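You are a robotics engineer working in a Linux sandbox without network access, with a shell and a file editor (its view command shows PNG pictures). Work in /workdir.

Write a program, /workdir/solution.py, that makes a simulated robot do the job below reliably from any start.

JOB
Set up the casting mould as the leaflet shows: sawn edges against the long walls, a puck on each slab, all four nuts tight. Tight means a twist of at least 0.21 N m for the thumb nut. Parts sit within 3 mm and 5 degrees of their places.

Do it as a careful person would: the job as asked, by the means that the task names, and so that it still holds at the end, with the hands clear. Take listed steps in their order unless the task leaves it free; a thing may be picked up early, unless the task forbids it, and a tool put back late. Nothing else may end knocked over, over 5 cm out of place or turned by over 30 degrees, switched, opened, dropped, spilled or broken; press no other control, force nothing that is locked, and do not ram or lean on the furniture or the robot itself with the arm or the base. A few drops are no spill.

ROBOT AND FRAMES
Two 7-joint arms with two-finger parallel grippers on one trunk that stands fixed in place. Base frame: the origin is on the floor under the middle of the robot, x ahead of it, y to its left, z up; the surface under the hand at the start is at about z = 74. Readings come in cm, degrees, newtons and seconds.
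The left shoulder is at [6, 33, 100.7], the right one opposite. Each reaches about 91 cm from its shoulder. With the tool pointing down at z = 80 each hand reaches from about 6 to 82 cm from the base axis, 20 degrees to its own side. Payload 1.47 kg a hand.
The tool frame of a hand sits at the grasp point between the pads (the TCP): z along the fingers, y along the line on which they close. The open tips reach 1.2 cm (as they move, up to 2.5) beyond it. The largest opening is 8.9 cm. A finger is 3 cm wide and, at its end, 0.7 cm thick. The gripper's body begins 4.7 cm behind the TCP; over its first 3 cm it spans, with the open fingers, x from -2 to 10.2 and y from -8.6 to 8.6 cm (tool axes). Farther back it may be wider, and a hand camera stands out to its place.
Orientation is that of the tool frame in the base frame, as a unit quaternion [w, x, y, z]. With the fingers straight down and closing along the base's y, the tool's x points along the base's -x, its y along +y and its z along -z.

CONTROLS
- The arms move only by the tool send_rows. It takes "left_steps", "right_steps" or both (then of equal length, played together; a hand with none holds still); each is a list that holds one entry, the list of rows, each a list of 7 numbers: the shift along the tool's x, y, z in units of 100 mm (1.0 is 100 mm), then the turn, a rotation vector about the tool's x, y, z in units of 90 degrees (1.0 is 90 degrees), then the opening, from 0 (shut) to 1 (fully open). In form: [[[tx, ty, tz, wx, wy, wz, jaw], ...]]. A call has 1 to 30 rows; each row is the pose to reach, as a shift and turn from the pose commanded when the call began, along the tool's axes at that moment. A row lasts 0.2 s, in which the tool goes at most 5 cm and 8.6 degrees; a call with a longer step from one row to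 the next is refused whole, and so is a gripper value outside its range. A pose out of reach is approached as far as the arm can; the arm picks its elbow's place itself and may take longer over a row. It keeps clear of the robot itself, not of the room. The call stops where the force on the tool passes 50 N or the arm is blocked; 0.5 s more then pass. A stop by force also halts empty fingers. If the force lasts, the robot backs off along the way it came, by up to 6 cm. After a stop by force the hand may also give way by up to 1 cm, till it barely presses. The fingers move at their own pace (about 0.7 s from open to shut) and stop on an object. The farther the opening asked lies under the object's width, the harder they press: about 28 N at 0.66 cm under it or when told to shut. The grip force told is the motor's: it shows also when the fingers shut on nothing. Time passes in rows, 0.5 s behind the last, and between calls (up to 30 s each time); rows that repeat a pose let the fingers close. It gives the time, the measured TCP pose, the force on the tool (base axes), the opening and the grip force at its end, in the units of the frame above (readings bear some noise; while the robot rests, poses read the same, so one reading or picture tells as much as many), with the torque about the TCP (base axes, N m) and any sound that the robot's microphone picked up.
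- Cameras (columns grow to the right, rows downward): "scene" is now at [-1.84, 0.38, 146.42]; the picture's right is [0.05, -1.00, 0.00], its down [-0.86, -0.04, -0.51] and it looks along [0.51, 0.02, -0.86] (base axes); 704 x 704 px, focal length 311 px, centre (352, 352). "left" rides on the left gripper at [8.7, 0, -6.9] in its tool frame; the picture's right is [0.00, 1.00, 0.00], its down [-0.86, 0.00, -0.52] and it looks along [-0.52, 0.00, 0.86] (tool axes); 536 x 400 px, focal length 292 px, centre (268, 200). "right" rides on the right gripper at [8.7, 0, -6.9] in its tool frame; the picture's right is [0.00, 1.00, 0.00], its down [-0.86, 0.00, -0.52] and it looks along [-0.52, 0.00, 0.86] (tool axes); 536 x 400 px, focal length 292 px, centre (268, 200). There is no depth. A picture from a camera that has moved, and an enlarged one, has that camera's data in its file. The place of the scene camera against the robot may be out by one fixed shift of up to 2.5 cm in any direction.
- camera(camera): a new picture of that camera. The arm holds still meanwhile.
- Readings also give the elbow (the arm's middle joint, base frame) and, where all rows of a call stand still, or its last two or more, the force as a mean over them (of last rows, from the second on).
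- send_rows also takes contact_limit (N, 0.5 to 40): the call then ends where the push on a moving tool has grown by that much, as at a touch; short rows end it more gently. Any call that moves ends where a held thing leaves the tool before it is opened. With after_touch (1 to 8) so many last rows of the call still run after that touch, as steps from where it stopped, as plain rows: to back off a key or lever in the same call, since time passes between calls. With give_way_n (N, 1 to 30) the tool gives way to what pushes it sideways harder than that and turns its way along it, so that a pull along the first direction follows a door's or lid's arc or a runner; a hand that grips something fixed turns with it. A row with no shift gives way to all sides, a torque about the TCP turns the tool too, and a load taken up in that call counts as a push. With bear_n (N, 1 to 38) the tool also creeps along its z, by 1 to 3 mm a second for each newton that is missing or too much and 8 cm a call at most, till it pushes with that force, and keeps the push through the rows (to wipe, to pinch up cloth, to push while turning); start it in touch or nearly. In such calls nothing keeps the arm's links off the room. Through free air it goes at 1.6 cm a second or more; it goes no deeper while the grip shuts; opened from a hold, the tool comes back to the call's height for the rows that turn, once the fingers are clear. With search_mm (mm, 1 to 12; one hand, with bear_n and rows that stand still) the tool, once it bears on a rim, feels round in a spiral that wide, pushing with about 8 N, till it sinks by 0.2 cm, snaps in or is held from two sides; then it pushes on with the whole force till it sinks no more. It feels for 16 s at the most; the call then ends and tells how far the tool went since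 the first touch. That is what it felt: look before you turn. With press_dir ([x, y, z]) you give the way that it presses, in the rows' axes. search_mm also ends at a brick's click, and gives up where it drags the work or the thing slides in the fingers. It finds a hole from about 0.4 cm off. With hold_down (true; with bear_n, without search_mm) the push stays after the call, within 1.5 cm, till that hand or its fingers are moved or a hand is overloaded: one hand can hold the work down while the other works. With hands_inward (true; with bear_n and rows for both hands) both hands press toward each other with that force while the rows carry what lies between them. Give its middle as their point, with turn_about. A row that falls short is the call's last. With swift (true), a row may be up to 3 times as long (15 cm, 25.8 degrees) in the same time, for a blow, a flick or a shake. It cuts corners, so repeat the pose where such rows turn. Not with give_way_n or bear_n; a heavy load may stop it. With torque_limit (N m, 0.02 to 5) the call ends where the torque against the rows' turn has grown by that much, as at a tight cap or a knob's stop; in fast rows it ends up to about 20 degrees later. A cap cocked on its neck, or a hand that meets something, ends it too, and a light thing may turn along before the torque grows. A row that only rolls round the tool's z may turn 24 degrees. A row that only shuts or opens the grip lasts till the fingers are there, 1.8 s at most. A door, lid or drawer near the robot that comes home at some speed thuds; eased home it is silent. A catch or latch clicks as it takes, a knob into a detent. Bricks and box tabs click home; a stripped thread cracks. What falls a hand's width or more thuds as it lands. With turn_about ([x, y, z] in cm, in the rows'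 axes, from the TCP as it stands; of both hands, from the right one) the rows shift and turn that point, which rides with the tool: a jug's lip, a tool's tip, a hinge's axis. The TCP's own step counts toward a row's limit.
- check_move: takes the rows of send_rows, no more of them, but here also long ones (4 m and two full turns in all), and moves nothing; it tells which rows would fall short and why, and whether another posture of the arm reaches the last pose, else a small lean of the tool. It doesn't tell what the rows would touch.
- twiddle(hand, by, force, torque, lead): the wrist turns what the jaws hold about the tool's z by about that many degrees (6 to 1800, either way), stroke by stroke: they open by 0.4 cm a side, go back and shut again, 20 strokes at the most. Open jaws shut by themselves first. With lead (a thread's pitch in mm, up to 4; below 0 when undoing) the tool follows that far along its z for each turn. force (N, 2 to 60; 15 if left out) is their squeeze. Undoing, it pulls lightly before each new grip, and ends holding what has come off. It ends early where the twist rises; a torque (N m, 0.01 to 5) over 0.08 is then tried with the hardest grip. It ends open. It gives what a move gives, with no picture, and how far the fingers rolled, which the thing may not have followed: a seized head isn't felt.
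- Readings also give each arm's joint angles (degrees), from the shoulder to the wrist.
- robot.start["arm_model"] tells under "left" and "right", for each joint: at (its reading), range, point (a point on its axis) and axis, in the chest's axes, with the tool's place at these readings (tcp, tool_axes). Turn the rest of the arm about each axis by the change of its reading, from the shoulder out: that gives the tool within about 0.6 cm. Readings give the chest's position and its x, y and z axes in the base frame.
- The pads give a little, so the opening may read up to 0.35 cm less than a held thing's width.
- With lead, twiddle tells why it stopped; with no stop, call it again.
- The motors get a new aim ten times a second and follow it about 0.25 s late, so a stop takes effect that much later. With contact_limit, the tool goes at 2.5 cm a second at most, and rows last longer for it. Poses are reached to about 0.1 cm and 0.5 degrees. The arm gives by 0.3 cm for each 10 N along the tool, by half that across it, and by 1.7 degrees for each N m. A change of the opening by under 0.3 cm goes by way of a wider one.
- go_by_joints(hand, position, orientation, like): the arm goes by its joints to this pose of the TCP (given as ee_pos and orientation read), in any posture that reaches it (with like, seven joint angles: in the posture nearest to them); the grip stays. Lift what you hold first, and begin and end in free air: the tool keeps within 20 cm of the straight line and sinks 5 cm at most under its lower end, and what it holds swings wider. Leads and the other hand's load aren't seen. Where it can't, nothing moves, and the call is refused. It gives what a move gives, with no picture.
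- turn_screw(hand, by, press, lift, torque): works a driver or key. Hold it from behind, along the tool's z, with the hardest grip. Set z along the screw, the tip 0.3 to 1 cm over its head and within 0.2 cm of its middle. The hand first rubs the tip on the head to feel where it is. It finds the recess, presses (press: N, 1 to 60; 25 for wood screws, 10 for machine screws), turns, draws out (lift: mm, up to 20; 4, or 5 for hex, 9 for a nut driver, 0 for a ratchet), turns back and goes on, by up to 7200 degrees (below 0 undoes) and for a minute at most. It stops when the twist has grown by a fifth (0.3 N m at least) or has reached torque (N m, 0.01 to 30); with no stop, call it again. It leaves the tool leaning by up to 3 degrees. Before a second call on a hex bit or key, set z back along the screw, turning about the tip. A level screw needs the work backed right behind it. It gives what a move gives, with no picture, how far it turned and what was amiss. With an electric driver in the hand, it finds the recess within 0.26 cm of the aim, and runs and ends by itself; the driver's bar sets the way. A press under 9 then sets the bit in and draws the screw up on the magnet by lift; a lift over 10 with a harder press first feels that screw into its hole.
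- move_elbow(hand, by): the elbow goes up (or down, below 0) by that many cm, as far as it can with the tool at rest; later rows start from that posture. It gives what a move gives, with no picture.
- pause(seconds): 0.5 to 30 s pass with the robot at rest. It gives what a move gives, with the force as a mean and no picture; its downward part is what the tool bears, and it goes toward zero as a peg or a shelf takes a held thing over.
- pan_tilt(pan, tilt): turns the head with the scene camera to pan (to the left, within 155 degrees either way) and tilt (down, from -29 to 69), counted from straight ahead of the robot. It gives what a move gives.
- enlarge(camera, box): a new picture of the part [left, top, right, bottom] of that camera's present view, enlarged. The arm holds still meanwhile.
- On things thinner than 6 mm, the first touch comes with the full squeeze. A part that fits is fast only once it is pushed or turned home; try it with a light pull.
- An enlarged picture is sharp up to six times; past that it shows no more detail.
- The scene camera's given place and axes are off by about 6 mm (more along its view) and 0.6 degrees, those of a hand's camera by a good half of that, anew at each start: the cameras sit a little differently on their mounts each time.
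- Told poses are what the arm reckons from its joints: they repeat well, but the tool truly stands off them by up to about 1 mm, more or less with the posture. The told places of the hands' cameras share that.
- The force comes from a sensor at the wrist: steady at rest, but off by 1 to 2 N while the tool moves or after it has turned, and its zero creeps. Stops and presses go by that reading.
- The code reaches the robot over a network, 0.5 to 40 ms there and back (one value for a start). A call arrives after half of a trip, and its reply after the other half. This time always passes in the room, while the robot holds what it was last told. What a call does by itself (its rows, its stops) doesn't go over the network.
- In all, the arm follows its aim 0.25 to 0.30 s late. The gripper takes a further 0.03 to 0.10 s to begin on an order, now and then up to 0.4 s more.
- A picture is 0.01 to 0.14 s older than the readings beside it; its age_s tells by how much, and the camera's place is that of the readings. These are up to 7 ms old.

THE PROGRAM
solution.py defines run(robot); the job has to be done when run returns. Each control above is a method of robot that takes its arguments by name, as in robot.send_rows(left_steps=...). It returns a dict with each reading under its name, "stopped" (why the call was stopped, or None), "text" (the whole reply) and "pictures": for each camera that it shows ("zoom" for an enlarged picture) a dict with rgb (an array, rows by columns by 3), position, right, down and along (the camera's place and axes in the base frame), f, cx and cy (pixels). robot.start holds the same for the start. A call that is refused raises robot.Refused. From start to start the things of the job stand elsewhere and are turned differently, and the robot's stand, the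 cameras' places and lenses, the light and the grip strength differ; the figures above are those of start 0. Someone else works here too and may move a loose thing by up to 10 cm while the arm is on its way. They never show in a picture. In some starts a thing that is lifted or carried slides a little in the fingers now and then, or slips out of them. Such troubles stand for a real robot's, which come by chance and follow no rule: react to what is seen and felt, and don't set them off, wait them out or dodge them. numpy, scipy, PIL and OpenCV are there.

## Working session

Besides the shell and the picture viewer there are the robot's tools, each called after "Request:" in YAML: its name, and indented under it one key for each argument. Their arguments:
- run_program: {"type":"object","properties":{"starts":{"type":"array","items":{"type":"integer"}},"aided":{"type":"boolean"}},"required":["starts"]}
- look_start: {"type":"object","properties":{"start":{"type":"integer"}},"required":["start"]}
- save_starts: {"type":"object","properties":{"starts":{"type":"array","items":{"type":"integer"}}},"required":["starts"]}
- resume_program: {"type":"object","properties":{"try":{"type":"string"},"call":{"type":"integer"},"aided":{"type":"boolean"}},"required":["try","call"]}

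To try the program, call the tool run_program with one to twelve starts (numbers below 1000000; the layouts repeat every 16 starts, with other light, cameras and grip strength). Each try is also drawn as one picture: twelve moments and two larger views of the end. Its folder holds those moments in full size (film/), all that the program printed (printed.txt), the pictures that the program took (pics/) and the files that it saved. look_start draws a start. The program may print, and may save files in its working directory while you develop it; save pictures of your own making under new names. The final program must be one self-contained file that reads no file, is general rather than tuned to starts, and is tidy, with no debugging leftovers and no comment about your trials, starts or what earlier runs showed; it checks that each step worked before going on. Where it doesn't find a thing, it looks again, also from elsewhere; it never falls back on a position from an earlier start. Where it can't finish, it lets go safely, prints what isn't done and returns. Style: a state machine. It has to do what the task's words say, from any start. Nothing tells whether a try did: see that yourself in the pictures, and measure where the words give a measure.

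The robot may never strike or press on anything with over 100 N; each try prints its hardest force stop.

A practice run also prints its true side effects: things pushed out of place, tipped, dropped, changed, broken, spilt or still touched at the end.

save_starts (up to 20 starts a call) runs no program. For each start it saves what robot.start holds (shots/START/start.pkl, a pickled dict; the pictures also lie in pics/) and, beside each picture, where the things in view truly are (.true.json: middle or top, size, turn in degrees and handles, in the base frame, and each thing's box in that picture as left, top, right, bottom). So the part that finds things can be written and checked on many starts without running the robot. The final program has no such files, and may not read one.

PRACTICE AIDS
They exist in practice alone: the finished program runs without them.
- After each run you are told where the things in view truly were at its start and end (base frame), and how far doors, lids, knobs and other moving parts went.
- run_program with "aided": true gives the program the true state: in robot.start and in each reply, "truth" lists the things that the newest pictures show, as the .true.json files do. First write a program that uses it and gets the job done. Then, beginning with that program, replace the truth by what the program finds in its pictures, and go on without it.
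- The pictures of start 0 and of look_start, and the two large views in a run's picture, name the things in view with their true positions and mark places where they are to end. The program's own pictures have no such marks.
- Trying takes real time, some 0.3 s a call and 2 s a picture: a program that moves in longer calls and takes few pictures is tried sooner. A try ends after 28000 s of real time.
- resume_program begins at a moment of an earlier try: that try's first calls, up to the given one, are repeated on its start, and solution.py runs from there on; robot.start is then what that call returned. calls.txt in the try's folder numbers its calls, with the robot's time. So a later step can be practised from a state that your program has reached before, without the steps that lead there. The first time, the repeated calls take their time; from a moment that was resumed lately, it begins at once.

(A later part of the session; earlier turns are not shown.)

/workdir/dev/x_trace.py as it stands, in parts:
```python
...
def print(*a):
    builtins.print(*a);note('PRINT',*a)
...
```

Request:
run_program:
  starts: [0,1,2,4,7,11,12,13]

```text
start 0: the program ran to its end; ended at 955 s after 467 calls; force stops 0; side effects: mould puck3 is still touched; picture: runs/014_start0/film.png
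truly, at the start (base frame, cm): long mould wall middle [41.1, 44.8, 76.7], turned 142.0 degrees; long mould wall middle [45.5, 31.8, 77.1], turned -180.0 degrees; short mould wall middle [53.5, -38.8, 77.1], turned -90.0 degrees; short mould wall middle [58.9, -49.7, 76.6], turned 159.0 degrees; short mould wall middle [41.9, -49.3, 74.5], turned 99.0 degrees; red live-edge slab middle [38.0, -24.2, 76.3], turned 0.0 degrees; hold-down puck middle [29.1, -1.9, 76.2], turned -152.0 degrees; yellow live-edge slab middle [36.9, -34.3, 76.3], turned 6.0 degrees; hold-down puck middle [27.1, -6.6, 74.8], turned 43.0 degrees; yellow live-edge slab middle [53.0, -24.2, 76.3], turned 0.0 degrees; hold-down puck middle [27.7, -12.9, 74.8], turned -134.0 degrees; red live-edge slab middle [50.6, -32.7, 76.3], turned 12.0 degrees; hold-down puck middle [33.4, -14.6, 76.2], turned 94.0 degrees; clamp bar middle [42.9, 14.9, 76.0], turned -89.0 degrees; clamp bar middle [46.6, 20.0, 77.0], turned 92.0 degrees; thumb nut middle [39.3, 24.9, 76.5], turned 174.0 degrees
truly, at the end (base frame, cm): long mould wall middle [43.5, -3.0, 78.8], turned -90.0 degrees; long mould wall middle [58.5, -3.0, 78.8], turned 90.0 degrees; short mould wall middle [51.1, -2.9, 78.8], turned 90.0 degrees; short mould wall middle [51.1, 9.6, 78.8], turned 90.0 degrees; short mould wall middle [51.1, -15.5, 78.8], turned 90.0 degrees; red live-edge slab middle [55.1, -9.2, 78.0], turned 90.0 degrees; hold-down puck middle [29.1, -1.9, 76.2], turned -152.0 degrees; yellow live-edge slab middle [46.9, -9.0, 78.0], turned -90.0 degrees; hold-down puck middle [27.1, -6.6, 74.8], turned 43.0 degrees; yellow live-edge slab middle [55.1, 3.4, 78.0], turned 90.0 degrees; hold-down puck middle [27.7,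 -12.9, 74.8], turned -134.0 degrees; red live-edge slab middle [46.9, 3.4, 78.0], turned -90.0 degrees; hold-down puck middle [54.9, 3.3, 81.8], turned -101.0 degrees; clamp bar middle [42.9, 14.9, 76.0], turned -89.0 degrees; clamp bar middle [46.6, 20.0, 77.0], turned 92.0 degrees; thumb nut middle [39.3, 24.9, 76.5], turned 174.0 degrees
Trouble: a move fell short
Trouble: stopped in row 3 (right hand): the held thing left the tool; the commanded pose is now the measured one
Trouble: the puck has slid too far in the fingers

start 1: the program ran to its end; ended at 1107 s after 568 calls; force stops 0; side effects: mould puck3 is still touched; picture: runs/014_start1/film.png
truly, at the start (base frame, cm): long mould wall middle [70.5, 47.5, 77.1], turned -180.0 degrees; long mould wall middle [70.5, 41.8, 77.1], turned -180.0 degrees; short mould wall middle [78.5, -28.8, 77.1], turned -90.0 degrees; short mould wall middle [69.6, -40.3, 75.7], turned -98.0 degrees; short mould wall middle [58.1, -33.6, 77.1], turned 80.0 degrees; red live-edge slab middle [63.0, -14.2, 76.3], turned 0.0 degrees; hold-down puck middle [63.2, 11.5, 76.2], turned -86.0 degrees; yellow live-edge slab middle [56.3, -24.6, 76.3], turned 162.0 degrees; hold-down puck middle [55.3, 4.1, 76.2], turned -73.0 degrees; yellow live-edge slab middle [78.0, -14.2, 76.3], turned 0.0 degrees; hold-down puck middle [62.0, -1.1, 76.2], turned -7.0 degrees; red live-edge slab middle [78.0, -21.7, 76.3], turned 0.0 degrees; hold-down puck middle [62.2, -7.3, 76.2], turned -118.0 degrees; clamp bar middle [76.0, 35.5, 77.0], turned -90.0 degrees; clamp bar middle [71.0, 25.7, 76.5], turned -85.0 degrees; thumb nut middle [62.8, 36.6, 76.5], turned -68.0 degrees
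truly, at the end (base frame, cm): long mould wall middle [83.5, 7.1, 78.8], turned 90.0 degrees; long mould wall middle [68.5, 7.0, 78.8], turned -90.0 degrees; short mould wall middle [75.9, 7.1, 78.8], turned -90.0 degrees; short mould wall middle [76.0, -5.5, 78.8], turned -90.0 degrees; short mould wall middle [76.0, 19.5, 78.8], turned -90.0 degrees; red live-edge slab middle [80.1, 0.9, 78.0], turned 90.0 degrees; hold-down puck middle [80.2, 0.8, 79.7], turned -146.0 degrees; yellow live-edge slab middle [80.1, 13.2, 78.0], turned 90.0 degrees; hold-down puck middle [80.2, 13.3, 79.7], turned 78.0 degrees; yellow live-edge slab middle [71.9, 0.7, 78.0], turned -90.0 degrees; hold-down puck middle [72.0, 13.3, 79.7], turned 113.0 degrees; red live-edge slab middle [72.0, 13.2, 78.0], turned -90.0 degrees; hold-down puck middle [71.9, 0.8, 80.9], turned -13.0 degrees; clamp bar middle [76.0, 35.5, 77.0], turned -90.0 degrees; clamp bar middle [71.0, 25.7, 76.5], turned -85.0 degrees; thumb nut middle [52.0, 29.3, 75.3], turned -127.0 degrees
Trouble: the far left yellow slab is not seen in its place
Trouble: the red slab is not squarely between the pads
Trouble: the puck has slid too far in the fingers

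start 2: the program ran to its end; ended at 585 s after 301 calls; force stops 0; side effects: mould cross1 is still touched; picture: runs/014_start2/film.png
truly, at the start (base frame, cm): long mould wall middle [60.9, 52.6, 76.7], turned -16.0 degrees; long mould wall middle [65.5, 41.8, 77.1], turned -180.0 degrees; short mould wall middle [73.5, -28.8, 77.1], turned -90.0 degrees; short mould wall middle [73.6, -38.3, 74.5], turned -88.0 degrees; short mould wall middle [56.2, -35.5, 77.1], turned -101.0 degrees; red live-edge slab middle [58.0, -14.2, 76.3], turned 0.0 degrees; hold-down puck middle [47.8, 8.7, 74.8], turned -52.0 degrees; yellow live-edge slab middle [58.0, -21.7, 76.3], turned 0.0 degrees; hold-down puck middle [57.6, 0.9, 76.2], turned -127.0 degrees; yellow live-edge slab middle [73.0, -14.2, 76.3], turned 0.0 degrees; hold-down puck middle [47.8, -2.4, 75.3], turned 11.0 degrees; red live-edge slab middle [73.0, -21.7, 76.3], turned 0.0 degrees; hold-down puck middle [50.8, -6.5, 76.2], turned 178.0 degrees; clamp bar middle [71.0, 35.5, 77.0], turned -90.0 degrees; clamp bar middle [71.0, 29.5, 77.0], turned -90.0 degrees; thumb nut middle [46.9, 32.6, 75.1], turned -80.0 degrees
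truly, at the end (base frame, cm): long mould wall middle [63.6, 7.0, 78.8], turned -90.0 degrees; long mould wall middle [78.5, 7.1, 78.8], turned 90.0 degrees; short mould wall middle [71.0, 19.6, 78.8], turned -90.0 degrees; short mould wall middle [73.6, -38.5, 74.5], turned 77.0 degrees; short mould wall middle [71.0, 7.1, 78.8], turned 91.0 degrees; red live-edge slab middle [58.0, -14.2, 76.3], turned 0.0 degrees; hold-down puck middle [47.8, 8.7, 74.8], turned -52.0 degrees; yellow live-edge slab middle [58.0, -21.7, 76.3], turned 0.0 degrees; hold-down puck middle [57.6, 0.9, 76.2], turned -127.0 degrees; yellow live-edge slab middle [73.0, -14.2, 76.3], turned 0.0 degrees; hold-down puck middle [47.8, -2.4, 75.3], turned 11.0 degrees; red live-edge slab middle [73.0, -21.7, 76.3], turned 0.0 degrees; hold-down puck middle [50.8, -6.5, 76.2], turned 178.0 degrees; clamp bar middle [71.0, 35.5, 77.0], turned -90.0 degrees; clamp bar middle [71.0, 29.5, 77.0], turned -90.0 degrees; thumb nut middle [46.9, 32.6, 75.1], turned -80.0 degrees
Trouble: stopped in row 10 (right hand): the held thing left the tool; the commanded pose is now the measured one
Trouble: stopped in row 8 (right hand): the held thing left the tool; the commanded pose is now the measured one
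Trouble: the short wall is not squarely between the pads

start 4: the program ran to its end; ended at 1326 s after 684 calls; force stops 0; side effects: none; picture: runs/014_start4/film.png
truly, at the start (base frame, cm): long mould wall middle [61.7, 52.5, 76.8], turned -21.0 degrees; long mould wall middle [65.5, 41.8, 77.1], turned -180.0 degrees; short mould wall middle [67.4, -36.2, 77.1], turned 174.0 degrees; short mould wall middle [78.1, -41.8, 75.7], turned -129.0 degrees; short mould wall middle [56.0, -37.1, 77.0], turned 27.0 degrees; red live-edge slab middle [58.0, -14.2, 76.3], turned 0.0 degrees; hold-down puck middle [55.5, 6.1, 76.2], turned -8.0 degrees; yellow live-edge slab middle [56.6, -20.4, 76.3], turned 179.0 degrees; hold-down puck middle [55.4, 1.6, 76.2], turned -152.0 degrees; yellow live-edge slab middle [73.0, -14.2, 76.3], turned 0.0 degrees; hold-down puck middle [50.6, -1.3, 76.2], turned 42.0 degrees; red live-edge slab middle [78.9, -27.8, 76.3], turned -83.0 degrees; hold-down puck middle [55.5, -6.9, 76.2], turned -56.0 degrees; clamp bar middle [71.0, 35.5, 77.0], turned -90.0 degrees; clamp bar middle [69.5, 25.4, 76.5], turned -85.0 degrees; thumb nut middle [52.1, 31.8, 76.5], turned -60.0 degrees
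truly, at the end (base frame, cm): long mould wall middle [78.4, 7.0, 78.8], turned 90.0 degrees; long mould wall middle [63.5, 7.0, 78.8], turned -90.0 degrees; short mould wall middle [70.9, 19.6, 78.8], turned 90.0 degrees; short mould wall middle [71.0, -5.4, 78.8], turned -90.0 degrees; short mould wall middle [70.9, 7.1, 78.8], turned -90.0 degrees; red live-edge slab middle [74.7, 0.7, 78.0], turned 90.0 degrees; yellow live-edge slab middle [75.0, 13.4, 78.0], turned 90.0 degrees; yellow live-edge slab middle [66.9, 1.0, 78.0], turned -90.0 degrees; hold-down puck middle [75.2, 0.7, 79.7], turned -123.0 degrees; red live-edge slab middle [66.9, 13.2, 78.0], turned -90.0 degrees; clamp bar middle [71.0, 0.7, 81.1], turned -90.0 degrees; clamp bar middle [70.9, 13.2, 81.1], turned -90.0 degrees; thumb nut middle [52.1, 31.8, 76.5], turned -60.0 degrees; thumb nut middle [47.2, 27.7, 75.3], turned 27.0 degrees; thumb nut middle [57.0, 25.2, 76.5], turned -104.0 degrees; thumb nut middle [78.4, 13.3, 82.8], turned 66.0 degrees

start 7: the program ran to its end; ended at 746 s after 383 calls; force stops 0; side effects: mould cross2 is still touched; picture: runs/014_start7/film.png
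truly, at the start (base frame, cm): long mould wall middle [65.5, 37.5, 77.1], turned -180.0 degrees; long mould wall middle [65.5, 31.8, 77.1], turned -180.0 degrees; short mould wall middle [73.5, -38.8, 77.1], turned -90.0 degrees; short mould wall middle [66.9, -49.9, 75.3], turned -90.0 degrees; short mould wall middle [46.6, -42.8, 74.5], turned 5.0 degrees; red live-edge slab middle [58.0, -24.2, 76.3], turned 0.0 degrees; hold-down puck middle [57.2, 1.0, 76.2], turned 157.0 degrees; yellow live-edge slab middle [58.6, -35.6, 76.3], turned 159.0 degrees; hold-down puck middle [46.6, -1.7, 75.2], turned -88.0 degrees; yellow live-edge slab middle [75.3, -22.7, 76.3], turned 14.0 degrees; hold-down puck middle [50.5, -10.4, 76.2], turned -136.0 degrees; red live-edge slab middle [73.0, -31.7, 76.3], turned 0.0 degrees; hold-down puck middle [47.6, -15.3, 74.8], turned -170.0 degrees; clamp bar middle [75.7, 24.7, 77.0], turned -111.0 degrees; clamp bar middle [74.5, 15.6, 76.0], turned -89.0 degrees; thumb nut middle [58.4, 24.7, 76.5], turned -61.0 degrees
truly, at the end (base frame, cm): long mould wall middle [78.5, -2.9, 78.8], turned 90.0 degrees; long mould wall middle [63.7, -3.0, 78.8], turned -90.0 degrees; short mould wall middle [71.0, 9.6, 78.8], turned -90.0 degrees; short mould wall middle [71.0, -3.0, 78.8], turned -90.0 degrees; short mould wall middle [47.3, -42.9, 74.5], turned -2.0 degrees; red live-edge slab middle [58.1, -24.2, 76.3], turned 0.0 degrees; hold-down puck middle [57.2, 1.0, 76.2], turned 157.0 degrees; yellow live-edge slab middle [58.7, -35.6, 76.3], turned 159.0 degrees; hold-down puck middle [46.6, -1.7, 75.2], turned -88.0 degrees; yellow live-edge slab middle [75.4, -22.7, 76.3], turned 14.0 degrees; hold-down puck middle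 [50.5, -10.4, 76.2], turned -136.0 degrees; red live-edge slab middle [73.1, -31.7, 76.3], turned 0.0 degrees; hold-down puck middle [47.6, -15.3, 74.8], turned -170.0 degrees; clamp bar middle [75.7, 24.7, 77.0], turned -111.0 degrees; clamp bar middle [74.5, 15.6, 76.0], turned -89.0 degrees; thumb nut middle [58.4, 24.7, 76.5], turned -61.0 degrees
Trouble: the near long wall does not go in
Trouble: the fingers met something on their way in
Trouble: the short wall is not squarely between the pads

start 11: the program ran to its end; ended at 557 s after 285 calls; force stops 0; side effects: none; picture: runs/014_start11/film.png
truly, at the start (base frame, cm): long mould wall middle [67.9, 45.3, 77.1], turned 13.0 degrees; long mould wall middle [65.5, 36.8, 77.1], turned -180.0 degrees; short mould wall middle [73.5, -33.8, 77.1], turned -90.0 degrees; short mould wall middle [83.2, -37.5, 75.7], turned -5.0 degrees; short mould wall middle [56.6, -45.5, 74.5], turned 96.0 degrees; red live-edge slab middle [54.6, -17.6, 76.3], turned -175.0 degrees; hold-down puck middle [52.7, 9.4, 76.2], turned 72.0 degrees; yellow live-edge slab middle [58.3, -29.4, 76.3], turned 18.0 degrees; hold-down puck middle [49.6, 1.8, 76.2], turned -95.0 degrees; yellow live-edge slab middle [73.0, -19.2, 76.3], turned 0.0 degrees; hold-down puck middle [49.8, -4.7, 76.2], turned 69.0 degrees; red live-edge slab middle [73.0, -26.7, 76.3], turned 0.0 degrees; hold-down puck middle [54.0, -12.5, 76.2], turned -90.0 degrees; clamp bar middle [71.0, 30.5, 77.0], turned -90.0 degrees; clamp bar middle [71.0, 24.5, 77.0], turned -90.0 degrees; thumb nut middle [49.2, 28.3, 76.5], turned 107.0 degrees
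truly, at the end (base frame, cm): long mould wall middle [63.6, 2.0, 78.8], turned -90.0 degrees; long mould wall middle [78.5, 2.0, 78.8], turned 90.0 degrees; short mould wall middle [71.1, 2.0, 78.8], turned -90.0 degrees; short mould wall middle [83.2, -37.5, 75.7], turned -5.0 degrees; short mould wall middle [71.0, 14.4, 78.8], turned 90.0 degrees; red live-edge slab middle [54.6, -17.6, 76.3], turned -175.0 degrees; hold-down puck middle [52.7, 9.4, 76.2], turned 72.0 degrees; yellow live-edge slab middle [58.3, -29.4, 76.3], turned 18.0 degrees; hold-down puck middle [49.6, 1.8, 76.2], turned -95.0 degrees; yellow live-edge slab middle [73.0, -19.2, 76.3], turned 0.0 degrees; hold-down puck middle [49.8, -4.7, 76.2], turned 69.0 degrees; red live-edge slab middle [73.0, -26.7, 76.3], turned 0.0 degrees; hold-down puck middle [54.0, -12.5, 76.2], turned -90.0 degrees; clamp bar middle [71.0, 30.5, 77.0], turned -90.0 degrees; clamp bar middle [71.0, 24.5, 77.0], turned -90.0 degrees; thumb nut middle [49.2, 28.3, 76.5], turned 107.0 degrees
Trouble: there is no way to take hold of the short wall
Trouble: there is no way to take hold of the short wall
Trouble: there is no way to take hold of the short wall

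start 12: the program ran to its end; ended at 648 s after 310 calls; force stops 0; side effects: none; picture: runs/014_start12/film.png
truly, at the start (base frame, cm): long mould wall middle [66.5, 35.0, 77.1], turned -14.0 degrees; long mould wall middle [60.5, 26.8, 77.1], turned -180.0 degrees; short mould wall middle [68.5, -43.8, 77.1], turned -90.0 degrees; short mould wall middle [63.4, -53.2, 76.8], turned -168.0 degrees; short mould wall middle [53.9, -53.8, 76.7], turned 29.0 degrees; red live-edge slab middle [53.0, -29.2, 76.3], turned 0.0 degrees; hold-down puck middle [42.6, -1.5, 74.8], turned 8.0 degrees; yellow live-edge slab middle [53.0, -36.7, 76.3], turned 0.0 degrees; hold-down puck middle [49.2, -7.1, 76.2], turned -130.0 degrees; yellow live-edge slab middle [68.0, -29.2, 76.3], turned 0.0 degrees; hold-down puck middle [52.3, -15.5, 76.2], turned -92.0 degrees; red live-edge slab middle [75.4, -37.2, 76.3], turned -168.0 degrees; hold-down puck middle [41.7, -28.7, 75.2], turned 107.0 degrees; clamp bar middle [66.0, 20.5, 77.0], turned -90.0 degrees; clamp bar middle [66.0, 14.5, 77.0], turned -90.0 degrees; thumb nut middle [51.6, 17.9, 76.5], turned 89.0 degrees
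truly, at the end (base frame, cm): long mould wall middle [58.6, -7.9, 78.8], turned -90.0 degrees; long mould wall middle [73.4, -7.9, 78.8], turned 90.0 degrees; short mould wall middle [66.0, -7.9, 78.8], turned -90.0 degrees; short mould wall middle [66.0, 4.6, 78.8], turned 90.0 degrees; short mould wall middle [53.9, -53.9, 76.7], turned 29.0 degrees; red live-edge slab middle [53.0, -29.2, 76.3], turned 0.0 degrees; hold-down puck middle [42.6, -1.5, 74.8], turned 8.0 degrees; yellow live-edge slab middle [53.0, -36.7, 76.3], turned 0.0 degrees; hold-down puck middle [49.2, -7.1, 76.2], turned -130.0 degrees; yellow live-edge slab middle [68.0, -29.2, 76.3], turned 0.0 degrees; hold-down puck middle [52.3, -15.5, 76.2], turned -92.0 degrees; red live-edge slab middle [75.4, -37.2, 76.3], turned -168.0 degrees; hold-down puck middle [41.7, -28.7, 75.2], turned 107.0 degrees; clamp bar middle [66.0, 20.5, 77.0], turned -90.0 degrees; clamp bar middle [66.0, 14.5, 77.0], turned -90.0 degrees; thumb nut middle [51.6, 17.9, 76.5], turned 89.0 degrees
Trouble: no short wall is to be seen
Trouble: stopped in row 8 (right hand): the held thing left the tool; the commanded pose is now the measured one
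Trouble: no short wall is to be seen

start 13: the program ran to its end; ended at 1228 s after 646 calls; force stops 0; side effects: none; picture: runs/014_start13/film.png
truly, at the start (base frame, cm): long mould wall middle [60.5, 52.5, 77.1], turned -180.0 degrees; long mould wall middle [60.5, 46.8, 77.1], turned -180.0 degrees; short mould wall middle [68.5, -23.8, 77.1], turned -90.0 degrees; short mould wall middle [60.9, -35.7, 76.4], turned -47.0 degrees; short mould wall middle [52.5, -26.0, 77.1], turned -90.0 degrees; red live-edge slab middle [53.0, -9.2, 76.3], turned 0.0 degrees; hold-down puck middle [44.4, 13.6, 76.2], turned 104.0 degrees; yellow live-edge slab middle [53.0, -16.7, 76.3], turned 0.0 degrees; hold-down puck middle [44.2, 7.4, 76.2], turned -129.0 degrees; yellow live-edge slab middle [71.7, -8.5, 76.3], turned 18.0 degrees; hold-down puck middle [53.9, 3.5, 76.2], turned -90.0 degrees; red live-edge slab middle [68.0, -16.7, 76.3], turned 0.0 degrees; hold-down puck middle [41.3, -6.6, 75.2], turned 100.0 degrees; clamp bar middle [66.0, 40.5, 77.0], turned -90.0 degrees; clamp bar middle [66.0, 34.5, 77.0], turned -90.0 degrees; thumb nut middle [42.6, 36.7, 75.3], turned 8.0 degrees
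truly, at the end (base frame, cm): long mould wall middle [73.5, 12.0, 78.8], turned 90.0 degrees; long mould wall middle [58.5, 12.0, 78.8], turned -90.0 degrees; short mould wall middle [66.0, -0.5, 78.8], turned -90.0 degrees; short mould wall middle [66.0, 12.0, 78.8], turned 90.0 degrees; short mould wall middle [65.9, 24.5, 78.8], turned -90.0 degrees; red live-edge slab middle [70.1, 5.8, 78.0], turned 90.0 degrees; yellow live-edge slab middle [70.1, 18.3, 78.0], turned 90.0 degrees; yellow live-edge slab middle [61.9, 5.9, 78.0], turned -90.0 degrees; red live-edge slab middle [62.0, 18.2, 78.0], turned -90.0 degrees; hold-down puck middle [62.0, 5.8, 79.7], turned 120.0 degrees; clamp bar middle [66.1, 5.8, 81.1], turned -90.0 degrees; clamp bar middle [66.1, 18.2, 81.1], turned -90.0 degrees; thumb nut middle [42.6, 36.7, 75.3], turned 9.0 degrees; thumb nut middle [73.4, 18.2, 82.8], turned -1.0 degrees; thumb nut middle [51.7, 21.5, 76.5], turned 22.0 degrees; thumb nut middle [42.6, 20.0, 75.4], turned 144.0 degrees
Trouble: the puck is not seen in the hand as it should be
```

```bash
cd /workdir; cat > dev/sm <<'E'
#!/usr/bin/env python3
# sm RUN [from_call [to_call]] : one line per plan
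import sys,re,glob
a=sys.argv[1:];lo=int(a[1]) if len(a)>1 else 0;hi=int(a[2]) if len(a)>2 else 1e9
ab=lambda s:''.join(w[0] for w in s.split()[:-1])+s.split()[-1][:4] if s.strip() else ''
for f in sorted(glob.glob(f'/workdir/runs/{a[0]}/trace.txt')):
  out='== '+f.split('/')[-2]
  for l in open(f):
    m=re.match(r'#(\d+) (\d+)s (.*)',l)
    if not m: continue
    n,t,r=m.groups()
    if not lo<=int(n)<=hi: continue
    if r.startswith('STATE'):
        st,slot,plan=re.match(r'STATE (\w+) (.*?) ?wall \d+ cpu \d+ ?(.*)',r).groups()
        if st=='approach': out+=f'\n#{n} {t}s {ab(slot)} {plan}'
        elif st in('push_home','tighten','survey','seek','drag_free','review','put_back'): out+=f' [{st[:4]}#{n}]'
        elif st in('hand_over','set_down','fit_in_with_both_hands'): out+=f' [{st[-4:]}]'
    elif r.startswith('  track'):
        nm,v,s,d=re.match(r'  track (.*?) \d+ v \[(.*?)\] (\S+) d \[(.*)\]',r).groups();d=[float(x) for x in d.split()];mv=sum(x*x for x in d[:3])**.5
        out+=' '+('m' if nm.startswith('base') else '')+s[2:]+('w' if ',' in v else '')+(f'({mv:.1f})' if mv>.25 else '')+(f'v{v.split(",")[0]}' if float(s)<.7 else '')
    elif r.startswith('PRINT'): out+=f'\n  !!#{n} '+r[15:80]
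  print(out)
E
chmod +x dev/sm; dev/sm 014_start0; dev/sm 014_start1; dev/sm 014_start4; dev/sm 014_start13
```

```text
== 014_start0 [surv#7] m95w
#51 84s flwall l:-0/0>-90/0 s0 $0.2 87 95 m89 95 m83 95
#70 149s nlwall l:142/5>-90/0 s0 $0.2 97 94 m92 94 m91 91
#91 193s lswall r:-112/8>180/0 s0 $0.2 94 93 m94 93w m92 95
#117 245s mswall r:0/0>180/0 s0 $0.2 96 87 m88 91w m90 96
#144 296s rswall r:9/0>A65/90 s-4 $3.3 l:A-115/0>0/0 s0 $0.2 96 95 [over] 94w 95
  !!#165 a move fell short [put_#165] 94 [surv#182] m89w 94w 92w 97w 95w
#225 440s rswall r:9/0>A65/90 s-4 $3.3 l:A-115/0>0/0 s0 $0.2 96 95 [over]
  !!#234 stopped in row 3 (right hand): the held thing left the tool; the  [put_#234] [surv#239] m87w 94w 88w 97w 93w
#284 557s rswall r:9/28>A62/90 s-5 $3.5 l:A-90/0>0/0 s0 $0.2 94 95 [over] 98w 96 m90 91w m91 95
#320 657s flyslab r:-0/0>90/5 s0 $1.1 91 95 m81 80 m89 93 [push#343] m86 87
#351 715s frrslab l:180/0>-90/5 s0 $1.1 92 93 m83 93 m84 93 [push#373] m83 83
#381 771s nlrslab r:12/0>-90/0 s0 $1.6 96 95 m86 90 m84 93 [push#403] m76 81
#414 844s nryslab r:-174/15>90/15 s1 $1.6 97 96 m77 90 m79 78 [push#437] m75 79
#445 917s flpuck l:-165/0>0/0 s0 $0.3 93 m86 59v101 65w(0.4)v101 m88 61w(0.3)v103
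  !!#467 the puck has slid too far in the fingers
== 014_start1 [surv#7] m93w
#53 85s flwall l:-0/15>-90/15 s0 $1.0 97 88 [down] 89 96 [ands] m88w 85w(0.3) m82w 83
#94 183s nlwall l:0/0>90/0 s0 $0.4 87 90 m81 93 m79 96
#117 226s lswall r:-10/0>80/0 s0 $0.5 l:-100/15>0/15 s-0 $0.5 96 86 [down] 85 93
#137 266s lswall l:-100/15>0/15 s-0 $0.3 97 94 m86 95w m80 94
#162 312s mswall r:0/28>0/28 s-3 $1.4 96 95 m93 94 m91 96
#185 355s rswall r:-8/15>0/15 s-2 $0.6 97 94 m94 93w m95 94
#208 397s flyslab l:-18/28>-93/28 s1 $2.2 86 90 m88 90 m81 78 [push#231] m87 12v52
  !!#239 the far left yellow slab is not seen in its place [put_#239] [surv#244] m83w 89w 93w 89w 91w 91w [push#289] m90 62(0.7)v68 [push#298] m91 67v69
#306 595s frrslab r:-0/28>95/30 s-0 $3.8 85
  !!#315 the red slab is not squarely between the pads [put_#315] [surv#321] m82w 88w 88w 93w 91w 89w 72w
#368 699s frrslab r:-0/28>95/30 s-0 $3.9 87 94 m82 96 m88 89 [push#387] m87 72
#399 787s nlrslab r:4/15>-20/15 s0 $2.2 l:-20/28>-90/28 s-0 $1.8 87 93 [down] 91 95
#419 823s nlrslab l:-20/28>-90/28 s-0 $1.7 85 85 m71 81 m77 86 [push#441] m72 77
#449 880s nryslab r:0/15>-80/15 s0 $0.8 r:100/28>93/28 s1 $2.2 80 89 [down] 89 92
#469 920s nryslab r:100/28>93/28 s1 $2.1 70 75 m67v106 71 73w m75 60v108 [push#492] m71 63v109
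#503 986s flpuck l:-150/30>0/30 s-1 $1.3 86 m85 82 m73 94
#522 1021s frpuck l:60/38>0/38 s-1 $1.8 92 m86 87 m78 92
#539 1053s nlpuck l:-120/15>-0/15 s-0 $0.6 94 m84 87 m78 91
#555 1083s nrpuck l:-105/15>-0/15 s-0 $0.7 91 m89 54v120 67w(0.7)v120
  !!#568 the puck has slid too far in the fingers
== 014_start4 [surv#6] m94w
#52 85s flwall l:157/14>-90/15 s0 $0.7 92 92 [down] 92 96 [ands] m86w 90w m79w 91
#94 191s nlwall l:0/0>90/0 s0 $0.2 89 93 m92 94 m87 98
#117 234s lswall r:84/50>0/50 s-4 $1.8 97 95 m95 93w m95 96
#143 289s mswall r:122/40>-0/28 s-1 $0.4 92 92 m93 94w m89 95
#170 341s rswall r:-39/15>0/15 s-0 $0.3 97 94 m96 91w m90 95
#196 387s flyslab l:-2/28>-90/28 s1 $2.0 84 88 m91 86 m86 76 [push#219] m92 69v49
#227 448s frrslab r:-0/28>93/28 s-0 $2.0 89 91 m86 93 m90 83 [push#249] m90 73(0.6) [push#261] m88 81(0.6) [push#269] m86 73(0.3)
#277 545s nlrslab r:97/8>160/0 s-4 $4.4 93 62v58 [down] 63v59 91
#297 584s nlrslab r:-20/15>-60/15 s0 $0.6 l:-60/15>-90/15 s0 $1.5 90 92 [down] 96 93
#315 618s nlrslab l:-60/15>-90/15 s0 $1.3 89 95 m87 90 m80 81 [push#337] m76 72
#347 684s nryslab l:0/50>-90/50 s-1 $3.6 84 78 m84 92 m81 71 [push#367] m79 67v74
#380 766s flpuck l:-165/30>0/30 s-1 $1.4 93 m85 86 m74 94
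#399 803s frpuck r:165/30>0/30 s-1 $1.3 93 m87 88 m82 94
#418 839s nlpuck l:-60/0>-0/0 s0 $0.3 93 m88 78 m79 75
#436 872s nrpuck r:120/15>0/15 s-0 $0.6 90 m90 84 m86 87
#454 906s rcbar l:0/15>0/15 s-0 $0.7 95 91 m72 90 m73 94
#476 946s lcbar l:5/3>-80/0 s0 $4.3 92 67(0.4)v92 [down] 51(0.3)v93 87(0.3)
#494 979s lcbar l:-80/15>0/15 s-0 $0.7 97 91 m81 91 m73 95
#512 1010s fltnut l:-150/30>0/30 s-1 $0.4 90 m88 90 [tigh#531] m79 92 m88 90 m88 94 m90 92 m90 89
== 014_start13 [surv#7] m93w
#53 85s flwall l:0/15>-90/15 s0 $0.8 96 91 m89 90 m68v21 94
#72 151s nlwall l:0/0>90/0 s0 $0.2 88 93 m85 93 m71 94
#92 187s lswall l:-0/28>-0/28 s-2 $1.0 97 94 m84 92 m93 96
#112 222s mswall r:-135/22>0/28 s-1 $0.5 94 93 m92 90w m93 94
#138 270s rswall r:0/0>0/0 s-1 $0.3 97 95 m96 93w m86 95
#164 314s flyslab l:-0/15>90/15 s0 $1.2 87 95 m92 73 80w m93 84 [push#190] m84 76
#203 389s frrslab l:-0/0>90/5 s0 $1.1 94 91 m83 91 m85 85 [push#223] m81 70
#233 447s nlrslab l:-0/40>-90/40 s-1 $2.4 88 85 m67v53 80 m71 90 [push#253] m72 71
#264 512s nryslab l:18/50>-90/50 s-1 $2.6 78 84 m71 88 m74 71 [push#284] m71 72
#297 585s flpuck l:-0/0>0/0 s0 $0.3 91 m78 61v62 63w(0.5)v62 m81 41w(0.5)v64
  !!#322 the puck is not seen in the hand as it should be [put_#322] 76 [surv#339] m73w 87w 94w 95w 95w 94w 67wv67 62wv67 79w 71w
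#382 728s flpuck l:0/0>0/0 s0 $0.3 94 m80 68v83 68wv83 m74 86
#400 775s frpuck r:-180/30>-0/30 s-1 $1.3 90 m76 82 m71 94
#420 811s nlpuck l:-90/0>-0/0 s0 $0.3 91 m84 81 m75 82
#438 844s nrpuck l:9/60>27/18 s2 $3.4 86 [down] 69v93 93
#455 885s nrpuck l:-15/0>0/0 s0 $0.3 91 m82 83 m81 83
#471 911s rcbar l:0/0>0/0 s0 $0.5 97 93 m77 91 m78 94
#491 943s lcbar l:-0/0>-0/0 s0 $0.5 97 93 m76 93 m76 94
#511 977s fltnut l:-105/15>-15/15 s-0 $0.0 90 m78 87 [tigh#529] m74 94 m76 92 m78 93 m82 94 m76 85
```

```bash
cd /workdir && cat src/75_nuts.py; cat dev/tr; W=170 dev/tr 014_start13 519 548
```

```text
# ---------------------------------------------------------------------------
# The thumb nuts
# ---------------------------------------------------------------------------

THREAD_PITCH = 0.125
THREAD_START = 0.67
NUT_WIDTH = 3.05
SEATING_TWIST, WANTED_TWIST = 0.17, 0.32


class Wrench:
    def __init__(self, hands):
        self.hands, self.rig, self.bench, self.eyes = hands, hands.rig, hands.bench, hands.eyes

    def stroke(self, arm, axis, degrees, press=0.0):
        """Turns the gripped nut clockwise till the twist rises. Returns how far it went, and whether that stopped it."""
        start = arm.T
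        path = arc(raised(start, -press), axis, -degrees, 8, -THREAD_PITCH * degrees / 360)
        stopped = self.rig.play({arm: path + path[-1:]}, torque_limit=SEATING_TWIST)
        return apart(start, arm.T)[1], bool(stopped)

    def is_caught(self, arm):
        """Whether the thread holds the gripped nut against a light pull."""
        start = arm.T
        caught = self.hands.feel(arm, raised(start, 0.6), 3, 0.06) > 0.2
        if caught:
            self.rig.move(arm, start)
        return caught

    def start(self, nut, slot, hold):
        """Sets a held nut on its stud and turns it till the thread has caught."""
        arm, hands = hold.arm, self.hands
        for attempt in range(3):
            hands.look_out(nut, slot, self.bench.pose_of(slot) @ hold.flip, attempt > 0)
            T = self.bench.pose_of(slot) @ hold.flip
            for nudge in NUDGES[:(1, 5, 13)[attempt]]:
                hands.hover(nut, shift(nudge) @ raised(T, slot.entry + 0.3))
                if hands.sink(nut, shift(nudge) @ T, THREAD_START - 0.3, 3, 0.06) < slot.entry + 0.1:
                    self.stroke(arm, nut.p, (hold.site.spins - 1) * SPIN_STEP, 0.08)
                    if self.is_caught(arm):
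                        return
                hands.lift(nut, max(0.1, T[2, 3] + slot.entry + 0.5 - nut.p[2]))
        raise Trouble(f"the {slot.name} does not catch")

    def locate(self, arm, slot):
        """Measures where the stud is, and how high the nut sits on it."""
        view, nut = self.rig.snap(arm.camera), slot.body
        seen = self.eyes.follow_mould([view], nut.p)
        home = self.bench.pose_of(slot)
        nut.T = raised(home, nut.p[2] - home[2, 3])
        if not seen or track([view], [nut], [0.03, 0.03, 0.3, 0.5, 0.5, 0.01], shift(nut.p), self.bench.scenery()) < 0.45:
            raise Trouble(f"the {slot.name} is not seen on its stud")
        return float(np.clip(nut.p[2] - home[2, 3], 0, slot.entry))

    def twist(self, arm, axis):
        """The torque on the hand about the stud."""
        return arm.torque[2] + np.cross(arm.T[:3, 3] - axis, arm.force)[2] / 100

    def cinch(self, arm, axis):
        """Grips hard and turns in small steps, reading the twist at rest. Tells whether it came up to that wanted."""
        rig = self.rig
        rig.play({arm: [arm.T] * 3})
        unloaded = self.twist(arm, axis)
        rig.set_jaw(arm, 0)
        turned, step, twist = 0.0, 0.5, 0.0
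        while turned < 25:
            rig.play({arm: settled([turned_about(arm.T, axis, Z, -step)])})
            turned, gain, twist = turned + step, self.twist(arm, axis) - unloaded - twist, self.twist(arm, axis) - unloaded
            if twist > WANTED_TWIST:
                return True
            step = float(np.clip(step * 0.08 / max(gain, 0.04), 0.3, 2.0))
        return False

    def tighten(self, slot):
        """Runs a started nut down stroke by stroke, and makes it tight."""
        rig, hands = self.rig, self.hands
        hold, degrees, onward = hands.planner.strokes(slot)
        arm = hold.arm
        hands.stand_off(hold, onward)
        height = self.locate(arm, slot)

        def start():
            return raised(self.bench.pose_of(slot), height) @ hold.flip @ hold.grip

        hands.reach_in(arm, start(), hold.opening)
        total = unseen = 0
        for _ in range(round(3600 / degrees) + 4):
            axis = self.bench.pose_of(slot)[:3, 3]
            rig.set_jaw(arm, NUT_WIDTH - 0.28)
            turned, seated = self.stroke(arm, axis, degrees)
            total, unseen, height = total + turned, unseen + turned, max(0, height - THREAD_PITCH * turned / 360)
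            rig.set_jaw(arm, hold.opening)
            rig.play({arm: settled(arc(arm.T, axis, turned, 18)[:-1] + [start()])}, swift=True)
            if (seated or (height < 0.02 and unseen > 500)) and self.cinch(arm, axis):
                slot.body.T = self.bench.pose_of(slot)
                hands.release(arm, hold.opening)
                return
            if seated or unseen > 500:
                slot.body.T = raised(self.bench.pose_of(slot), height)
                height, unseen = (height + self.locate(arm, slot)) / 2, 0
                rig.move(arm, start())
        raise Trouble(f"the {slot.name} does not get tight")
#!/bin/bash
# tr RUN from to
awk -v a=$2 -v b=$3 '{n=substr($1,2)+0; if(n>=a&&n<=b)print}' /workdir/runs/$1/trace.txt | sed -E "s/ z \[[^]]*\]//; s/\{'contact_limit': ([0-9.]*)\}/L\1/; s/ +/ /g; s/\[ /[/g; s/-0\. /0 /g; s/ 0\. / 0 /g" | { if [ -z "$4" ]; then sed -E 's/ q \[[^]]*\]//'; else cat; fi; } | cut -c1-${W:-170}
#519 991s > l 3r L15 p [49.13 34.57 79.98] f [0. 0.2 -0.4] t [-0.04 0 0. ] gap 3.18 27.8
#519 991s STATE deliver far left thumb nut wall 1517 cpu 96
#519 991s STATE start_nut far left thumb nut wall 1517 cpu 96
#520 996s > l 20r p [72.44 16.01 86.74] f [-0.5 0.6 0 ] t [-0.1 -0.1 -0.01] gap 3.18 27.6
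#521 996s > view 107 left
#521 996s track base plate 16 v [107] 0.78 d [-0.02 0.02 0 0 0 0 ]
#521 996s track thumb nut 1 v [107] 0.87 d [-0.06 -0.01 0.07 -0.06 1.06 0 ]
#522 998s > l 9r L5 p [73.1 18.3 86.15] f [0. 0.1 -0.4] t [-0.02 0 -0.01] gap 3.18 28.1
#523 1001s > l 15r L3 p [73.08 18.3 85.57] f [0.1 -0.4 0.4] t [0.1 0.02 0.02] gap 3.15 27.5 stopped in row 10 (left hand): the force on the tool changed by as much as was
#524 1004s > l 10r {'torque_limit': 0.17} p [73.32 18.52 85.56] f [0. 0.1 1.5] t [-0.03 0 -0.01] gap 3.15 27.6
#525 1005s > l 10r L3 p [73.32 18.52 85.56] f [-0.5 0 -0.4] t [0.03 -0.03 -0.01] gap 3.15 27.7 stopped in row 6 (left hand): the force on the tool changed by as much as w
#526 1006s > l 3r p [73.32 18.52 85.56] f [-0.1 0 -0.2] t [0.04 -0.01 -0.02] gap 3.15 27.9
#527 1007s > l 2r p [73.32 18.52 85.56] f [-0.1 -0.2 0.1] t [0.04 -0.01 0 ] gap 4.14 0.0
#528 1010s > l 10r p [72.92 20.18 92.31] f [-0.2 0.1 0.3] t [0. -0.03 0.01] gap 4.14 0.1
#529 1012s > l 2r p [72.91 20.19 92.38] f [-0.2 0 0.3] t [0. -0.03 0 ] gap 8.88 0.0
#529 1012s STATE tighten far left thumb nut wall 1575 cpu 97
#530 1015s > l go_by_joints {'hand': 'left'} p [72.25 16.35 91.53] f [-0.1 0.2 0.5] t [-0.05 -0.04 -0.01] gap 8.88 0.1
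#531 1017s > l 6r p [72.26 16.35 91.56] f [-0.1 0 0.4] t [-0.01 -0.03 0 ] gap 8.88 0.1
#532 1017s > view 108 left
#532 1017s track base plate 17 v [108] 0.74 d [-0.01 -0.06 0 0 0 0.09]
#532 1017s track thumb nut 1 v [108] 0.94 d [0.01 0.01 0.15 0.09 -0.06 0 ]
#533 1019s > l 6r p [72.76 17.05 88.98] f [0.2 0 0.4] t [-0.01 0 0.02] gap 4.4 0.1
#534 1022s > l 12r L4.0 p [73.15 17.93 85.62] f [-0.3 0.5 0 ] t [-0.06 -0.03 -0.02] gap 4.4 0.0
#535 1024s > l 2r p [73.18 17.89 85.61] f [-0.1 0.3 0.4] t [-0.06 -0.03 -0.02] gap 3.18 11.1
#536 1028s > l 20r {'torque_limit': 0.17} p [73.28 18.63 85.62] f [0. 3.1 -0.5] t [0. 0.08 0.01] gap 3.18 10.9
#537 1029s > l 2r p [73.28 18.55 85.54] f [0. -0.2 -0.4] t [0.01 0.02 -0.01] gap 4.33 0.1
#538 1032s > l 11r {'swift': True} p [73.18 17.81 85.6 ] f [0.1 0.1 -0.3] t [0. 0.01 -0.01] gap 4.33 0.1
#539 1033s > l 2r p [73.15 17.83 85.6 ] f [-0.8 0.3 0.1] t [0.04 0.04 0 ] gap 3.11 9.1
#540 1038s > l 20r {'torque_limit': 0.17} p [73.28 18.65 85.61] f [-0.3 0.7 2.4] t [-0.01 0 0. ] gap 3.03 7.8
#541 1039s > l 2r p [73.26 18.63 85.51] f [-0.1 0.1 -0.2] t [-0.02 0.01 -0.01] gap 4.4 0.0
#542 1042s > l 11r {'swift': True} p [73.18 17.82 85.53] f [0.2 0.2 -0.1] t [-0.02 0.02 0 ] gap 4.4 0.0
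#543 1043s > l 2r p [73.15 17.83 85.53] f [-0.1 0.2 0.1] t [-0.03 0 0. ] gap 3.15 10.4
#544 1048s > l 20r {'torque_limit': 0.17} p [73.28 18.67 85.51] f [-0.9 0.1 -0.2] t [0.01 -0.02 -0.01] gap 3.15 10.5
#545 1049s > l 2r p [73.28 18.67 85.51] f [-0.3 -0.1 -0.3] t [0.01 -0.02 0.01] gap 4.4 0.1
#546 1052s > l 11r {'swift': True} p [73.22 17.83 85.39] f [-0.2 -0.2 0 ] t [0.03 -0.02 0 ] gap 4.4 0.0
#547 1053s > l 2r p [73.17 17.86 85.4 ] f [-1.1 1.9 0.1] t [0.02 -0.02 -0.02] gap 3.18 10.9
#548 1057s > l 20r {'torque_limit': 0.17} p [73.31 18.6 85.35] f [-1.3 3.7 -0.4] t [0.11 0.03 0.03] gap 3.18 10.6
```

```bash
cd /workdir && for r in 014_start13 014_start4; do W=125 dev/tr $r 549 700 | grep -E "torque_limit|track thumb" | sed "s/{'torque_limit': 0.17}//"; done; W=140 dev/tr 014_start13 631 646;  W=140 dev/tr 014_start4 672 684
```

```text
#551 1061s track thumb nut 1 v [109] 0.92 d [-0.01 0 -0.03 0.2 -0.03 0 ]
#554 1069s > l 20r  p [73.31 18.6 85.39] f [-0.4 0.3 -0.2] t [-0.01 0.04 -0.01] gap 3.15 10.4
#558 1078s > l 20r  p [73.32 18.58 85.32] f [-0.3 1.6 1.2] t [0.05 0.05 -0.04] gap 3.03 5.9
#562 1088s > l 20r  p [73.27 18.67 85.35] f [0.7 -2.1 2.2] t [-0.02 0.08 0 ] gap 3.15 10.9
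#566 1097s > l 20r  p [73.29 18.58 85.25] f [-0.3 0.6 2.1] t [0.03 0.01 0 ] gap 3.18 11.1
#569 1101s track thumb nut 1 v [110] 0.93 d [-0.01 -0.01 0 0.3 -0.06 0 ]
#572 1108s > l 20r  p [73.33 18.52 85.19] f [0. 0.1 -0.3] t [-0.01 0.03 -0.04] gap 3.15 9.4
#576 1118s > l 20r  p [73.31 18.58 85.09] f [-0.4 2.4 -0.2] t [0.05 0.02 -0.02] gap 3.03 6.0
#580 1128s > l 20r  p [73.31 18.57 85.06] f [-3.3 -0.5 0.3] t [0.01 0.03 0 ] gap 3.15 10.6
#584 1138s > l 20r  p [73.31 18.57 85.08] f [0.1 0.5 0.1] t [0.04 0.02 -0.01] gap 3.18 10.8
#587 1142s track thumb nut 1 v [111] 0.94 d [-0.01 0.01 0 0.2 -0.09 0 ]
#590 1149s > l 20r  p [73.31 18.55 85.03] f [-0.1 0.3 0 ] t [0.02 -0.01 0 ] gap 3.11 9.2
#594 1158s > l 20r  p [73.34 18.55 84.98] f [-0.6 0 2.1] t [0.07 0.02 -0.02] gap 3.07 7.2
#598 1168s > l 20r  p [73.31 18.59 84.93] f [-3.3 0.5 0.2] t [0.05 0.01 0.01] gap 3.15 10.9
#602 1176s > l 20r  p [73.13 18.31 84.87] f [-0.5 0.3 0.2] t [0.05 -0.05 -0.03] gap 3.07 8.3 stopped in
#622 1199s track thumb nut 1 v [112] 0.85 d [-0.01 0 -0.01 0.19 -0.32 0 ]
#625 1203s > l 20r  p [73.08 17.79 84.83] f [-0.9 1.5 -0.2] t [-0.04 0 -0.03] gap 3.11 7.6 stopped in r
#551 1090s > l 12r  p [77.96 14.01 85.64] f [-1.4 4.5 0.5] t [0.12 0.07 0.02] gap 3.04 6.7
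#555 1098s > l 12r  p [77.95 14.07 85.64] f [0.1 3.1 0.3] t [0.08 0.1 0.03] gap 3.04 7.2
#559 1106s > l 12r  p [77.94 14.06 85.65] f [0.1 -0.4 0 ] t [0.03 0.01 -0.04] gap 3.04 7.3
#563 1114s > l 12r  p [77.99 14.01 85.56] f [0.8 0.2 0.1] t [0.01 -0.02 -0.03] gap 3.04 7.4
#566 1117s track thumb nut 1 v [102] 0.90 d [-0.01 0.01 -0.13 -0.03 -0.03 0 ]
#569 1123s > l 12r  p [77.94 14.07 85.41] f [-0.7 0 -0.3] t [0.04 0.05 -0.02] gap 3.04 7.2
#573 1131s > l 12r  p [77.98 14.02 85.48] f [-0.3 1.9 -0.6] t [0.07 0.09 -0.03] gap 3.04 6.9
#577 1138s > l 12r  p [77.96 14.01 85.47] f [1.5 0.2 0.1] t [0.01 0.07 -0.01] gap 3.04 8.0
#581 1146s > l 12r  p [77.93 14.03 85.49] f [-0.9 2.5 0.4] t [0.01 -0.01 0 ] gap 3.04 7.4
#585 1154s > l 12r  p [77.98 13.96 85.47] f [0.5 2.4 -0.1] t [0.02 0.08 -0.01] gap 3.04 7.6
#589 1162s > l 12r  p [77.97 13.99 85.48] f [0.5 0.1 2. ] t [0. -0.01 -0.02] gap 3.04 7.4
#593 1170s > l 12r  p [77.96 13.99 85.36] f [-0.4 2.6 -0.2] t [0.02 0.01 -0.01] gap 3.04 7.2
#596 1173s track thumb nut 1 v [103] 0.94 d [0 0.01 -0.05 -0.12 -0.2 0 ]
#599 1179s > l 12r  p [77.96 14.03 85.26] f [-3.5 0.8 0.8] t [0.04 0.09 -0.01] gap 3.04 7.1
#603 1187s > l 12r  p [77.96 13.97 85.27] f [0.6 0.5 0.3] t [0.02 0.03 -0.03] gap 3.04 7.3
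#607 1194s > l 12r  p [77.97 13.97 85.23] f [-0.5 1. 0.3] t [0.15 0.04 0.04] gap 3.04 7.1
#611 1202s > l 12r  p [77.97 14.02 85.21] f [-2.4 0.5 -0.1] t [0.05 0.09 -0.02] gap 3.04 7.2
#615 1210s > l 12r  p [77.97 13.99 85.24] f [0.7 -0.7 0 ] t [0.1 0.13 -0.03] gap 3.04 7.8
#619 1218s > l 12r  p [77.98 13.97 85.21] f [-0.4 2.2 -0.4] t [0.03 0 0. ] gap 3.04 7.1
#623 1226s > l 12r  p [78.01 13.96 85.11] f [0.6 1. 0.3] t [-0.03 0.04 -0.05] gap 3.04 6.9
#626 1230s track thumb nut 1 v [104] 0.92 d [0.01 0.02 0.03 -0.03 0.04 0 ]
#629 1235s > l 12r  p [77.96 13.98 85.09] f [-0.3 1.1 -0.1] t [0. -0.04 -0.03] gap 3.04 7.6
#633 1243s > l 12r  p [77.96 13.97 85.09] f [0.5 0.2 0.1] t [0.04 0.01 -0.02] gap 3.04 7.4
#637 1251s > l 12r  p [77.95 13.98 85.11] f [0.5 0.4 0 ] t [0.09 0.08 -0.05] gap 3.04 7.4
#641 1260s > l 12r  p [77.96 13.96 85.02] f [0. 1.1 0.2] t [-0.01 0.05 -0.04] gap 3.04 7.5
#645 1267s > l 12r  p [78. 13.95 84.99] f [0. 3.1 -0.1] t [0.08 0.03 0.04] gap 3.04 7.6
#649 1275s > l 12r  p [77.97 13.98 85.02] f [0.4 -0.4 -0.1] t [0.02 0.12 -0.01] gap 3.04 7.6
#653 1283s > l 12r  p [78.03 13.92 84.93] f [-0.2 2.2 0 ] t [0.14 -0.02 0 ] gap 3.04 7.7
#656 1286s track thumb nut 1 v [105] 0.89 d [-0.05 -0.01 -0.12 0.07 -0.16 0 ]
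#659 1292s > l 12r  p [77.92 13.99 84.87] f [0.9 -0.2 0.2] t [0.16 0.06 0.04] gap 3.04 7.3
#663 1299s > l 12r  p [77.62 13.39 84.97] f [-0.7 0.6 0.5] t [0.02 -0.07 -0.03] gap 3.17 10.9 stopped i
#631 1210s > l 3r p [73.21 17.83 84.83] f [0.1 0.5 -0.5] t [-0.06 -0.06 0.07] gap 3.11 27.7
#632 1211s > l 3r p [73.22 17.86 84.83] f [1.4 -0.1 -0.2] t [0.01 -0.01 0.09] gap 3.07 27.9
#633 1212s > l 3r p [73.2 17.86 84.83] f [0.2 -0.1 -0.1] t [0.05 -0.03 0.11] gap 3.07 28.0
#634 1213s > l 3r p [73.19 17.86 84.83] f [-0.6 -0.4 0.5] t [0.06 0.02 0.16] gap 3.07 28.0
#635 1214s > l 3r p [73.18 17.87 84.83] f [1.3 -0.5 -0.1] t [0.04 0.05 0.13] gap 3.07 27.9
#636 1215s > l 3r p [73.17 17.88 84.83] f [0.5 0 0.2] t [0.02 0.16 0.18] gap 3.07 27.9
#637 1216s > l 3r p [73.16 17.89 84.83] f [-0.2 0.5 0.7] t [0.04 0.19 0.21] gap 3.07 28.1
#638 1218s > l 3r p [73.15 17.9 84.83] f [1.5 -0.7 -0.3] t [0.08 0.1 0.17] gap 3.07 28.3
#639 1219s > l 3r p [73.15 17.91 84.84] f [0.3 -0.1 -0.1] t [0.08 0.2 0.22] gap 3.03 28.0
#640 1220s > l 3r p [73.14 17.93 84.84] f [1.3 -0.7 -0.1] t [-0.06 -0.17 0.19] gap 3.03 27.6
#641 1221s > l 3r p [73.14 17.94 84.84] f [0.5 -0.2 -0.1] t [0.07 -0.01 0.19] gap 3.03 27.7
#642 1222s > l 3r p [73.13 17.95 84.84] f [-0.3 -0.1 0.5] t [0.04 -0.06 0.26] gap 3.03 28.2
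#643 1223s > l 3r p [73.12 17.96 84.84] f [1.3 -0.9 0 ] t [0.07 -0.01 0.39] gap 3.03 28.0
#644 1224s > l 2r p [73.12 17.98 84.83] f [0.1 -0.4 -0.2] t [0.05 0 0.02] gap 4.37 0.1
#645 1227s > l 10r p [71.63 16.88 91.6 ] f [0. -0.2 -0.1] t [0.02 -0.01 0 ] gap 4.37 0.0
#646 1228s > l 2r p [71.63 16.88 91.6 ] f [-0.1 -0.1 0.2] t [0. -0.01 0 ] gap 8.88 0.1
#672 1310s > l 3r p [77.57 13.16 84.94] f [-0.7 -0.7 0.4] t [0.05 0.04 0.14] gap 3.14 27.9
#673 1311s > l 3r p [77.55 13.18 84.94] f [0.3 -0.6 0.2] t [0.1 0.07 0.01] gap 3.14 27.8
#674 1312s > l 3r p [77.6 13.21 84.95] f [-2.3 0.5 0.3] t [0.05 0.05 0.02] gap 3.07 28.2
#675 1314s > l 3r p [77.62 13.23 84.95] f [-0.2 -0.2 0.2] t [-0.08 0.02 0.16] gap 3.07 27.5
#676 1315s > l 3r p [77.62 13.24 84.95] f [-0.6 -0.4 -0.1] t [0.03 0 0.18] gap 3.07 27.4
#677 1316s > l 3r p [77.62 13.23 84.94] f [1.1 -1. 0.2] t [0.03 0 0.23] gap 3.04 28.1
#678 1317s > l 3r p [77.62 13.26 84.94] f [-0.4 -0.2 0.2] t [-0.04 0.01 0.18] gap 3.04 27.6
#679 1319s > l 3r p [77.63 13.28 84.94] f [1.4 -1.3 0.4] t [0.06 0.04 0.22] gap 3.04 27.5
#680 1320s > l 3r p [77.62 13.34 84.94] f [0.4 -0.4 0.3] t [-0.11 -0.07 0.19] gap 3.04 28.0
#681 1321s > l 3r p [77.63 13.37 84.93] f [-0.3 -0.6 0.4] t [-0.09 0.05 0.36] gap 3.04 28.1
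#682 1322s > l 2r p [77.62 13.37 84.92] f [-0.1 -0.3 0.3] t [0.04 0.02 0.02] gap 4.36 0.0
#683 1325s > l 10r p [74.1 13.74 90.97] f [0. -0.4 0.5] t [0.05 0.04 0.01] gap 4.36 0.1
#684 1326s > l 2r p [74.1 13.74 90.96] f [0.1 -0.7 0.2] t [0.07 0.03 0.03] gap 8.88 0.0
```

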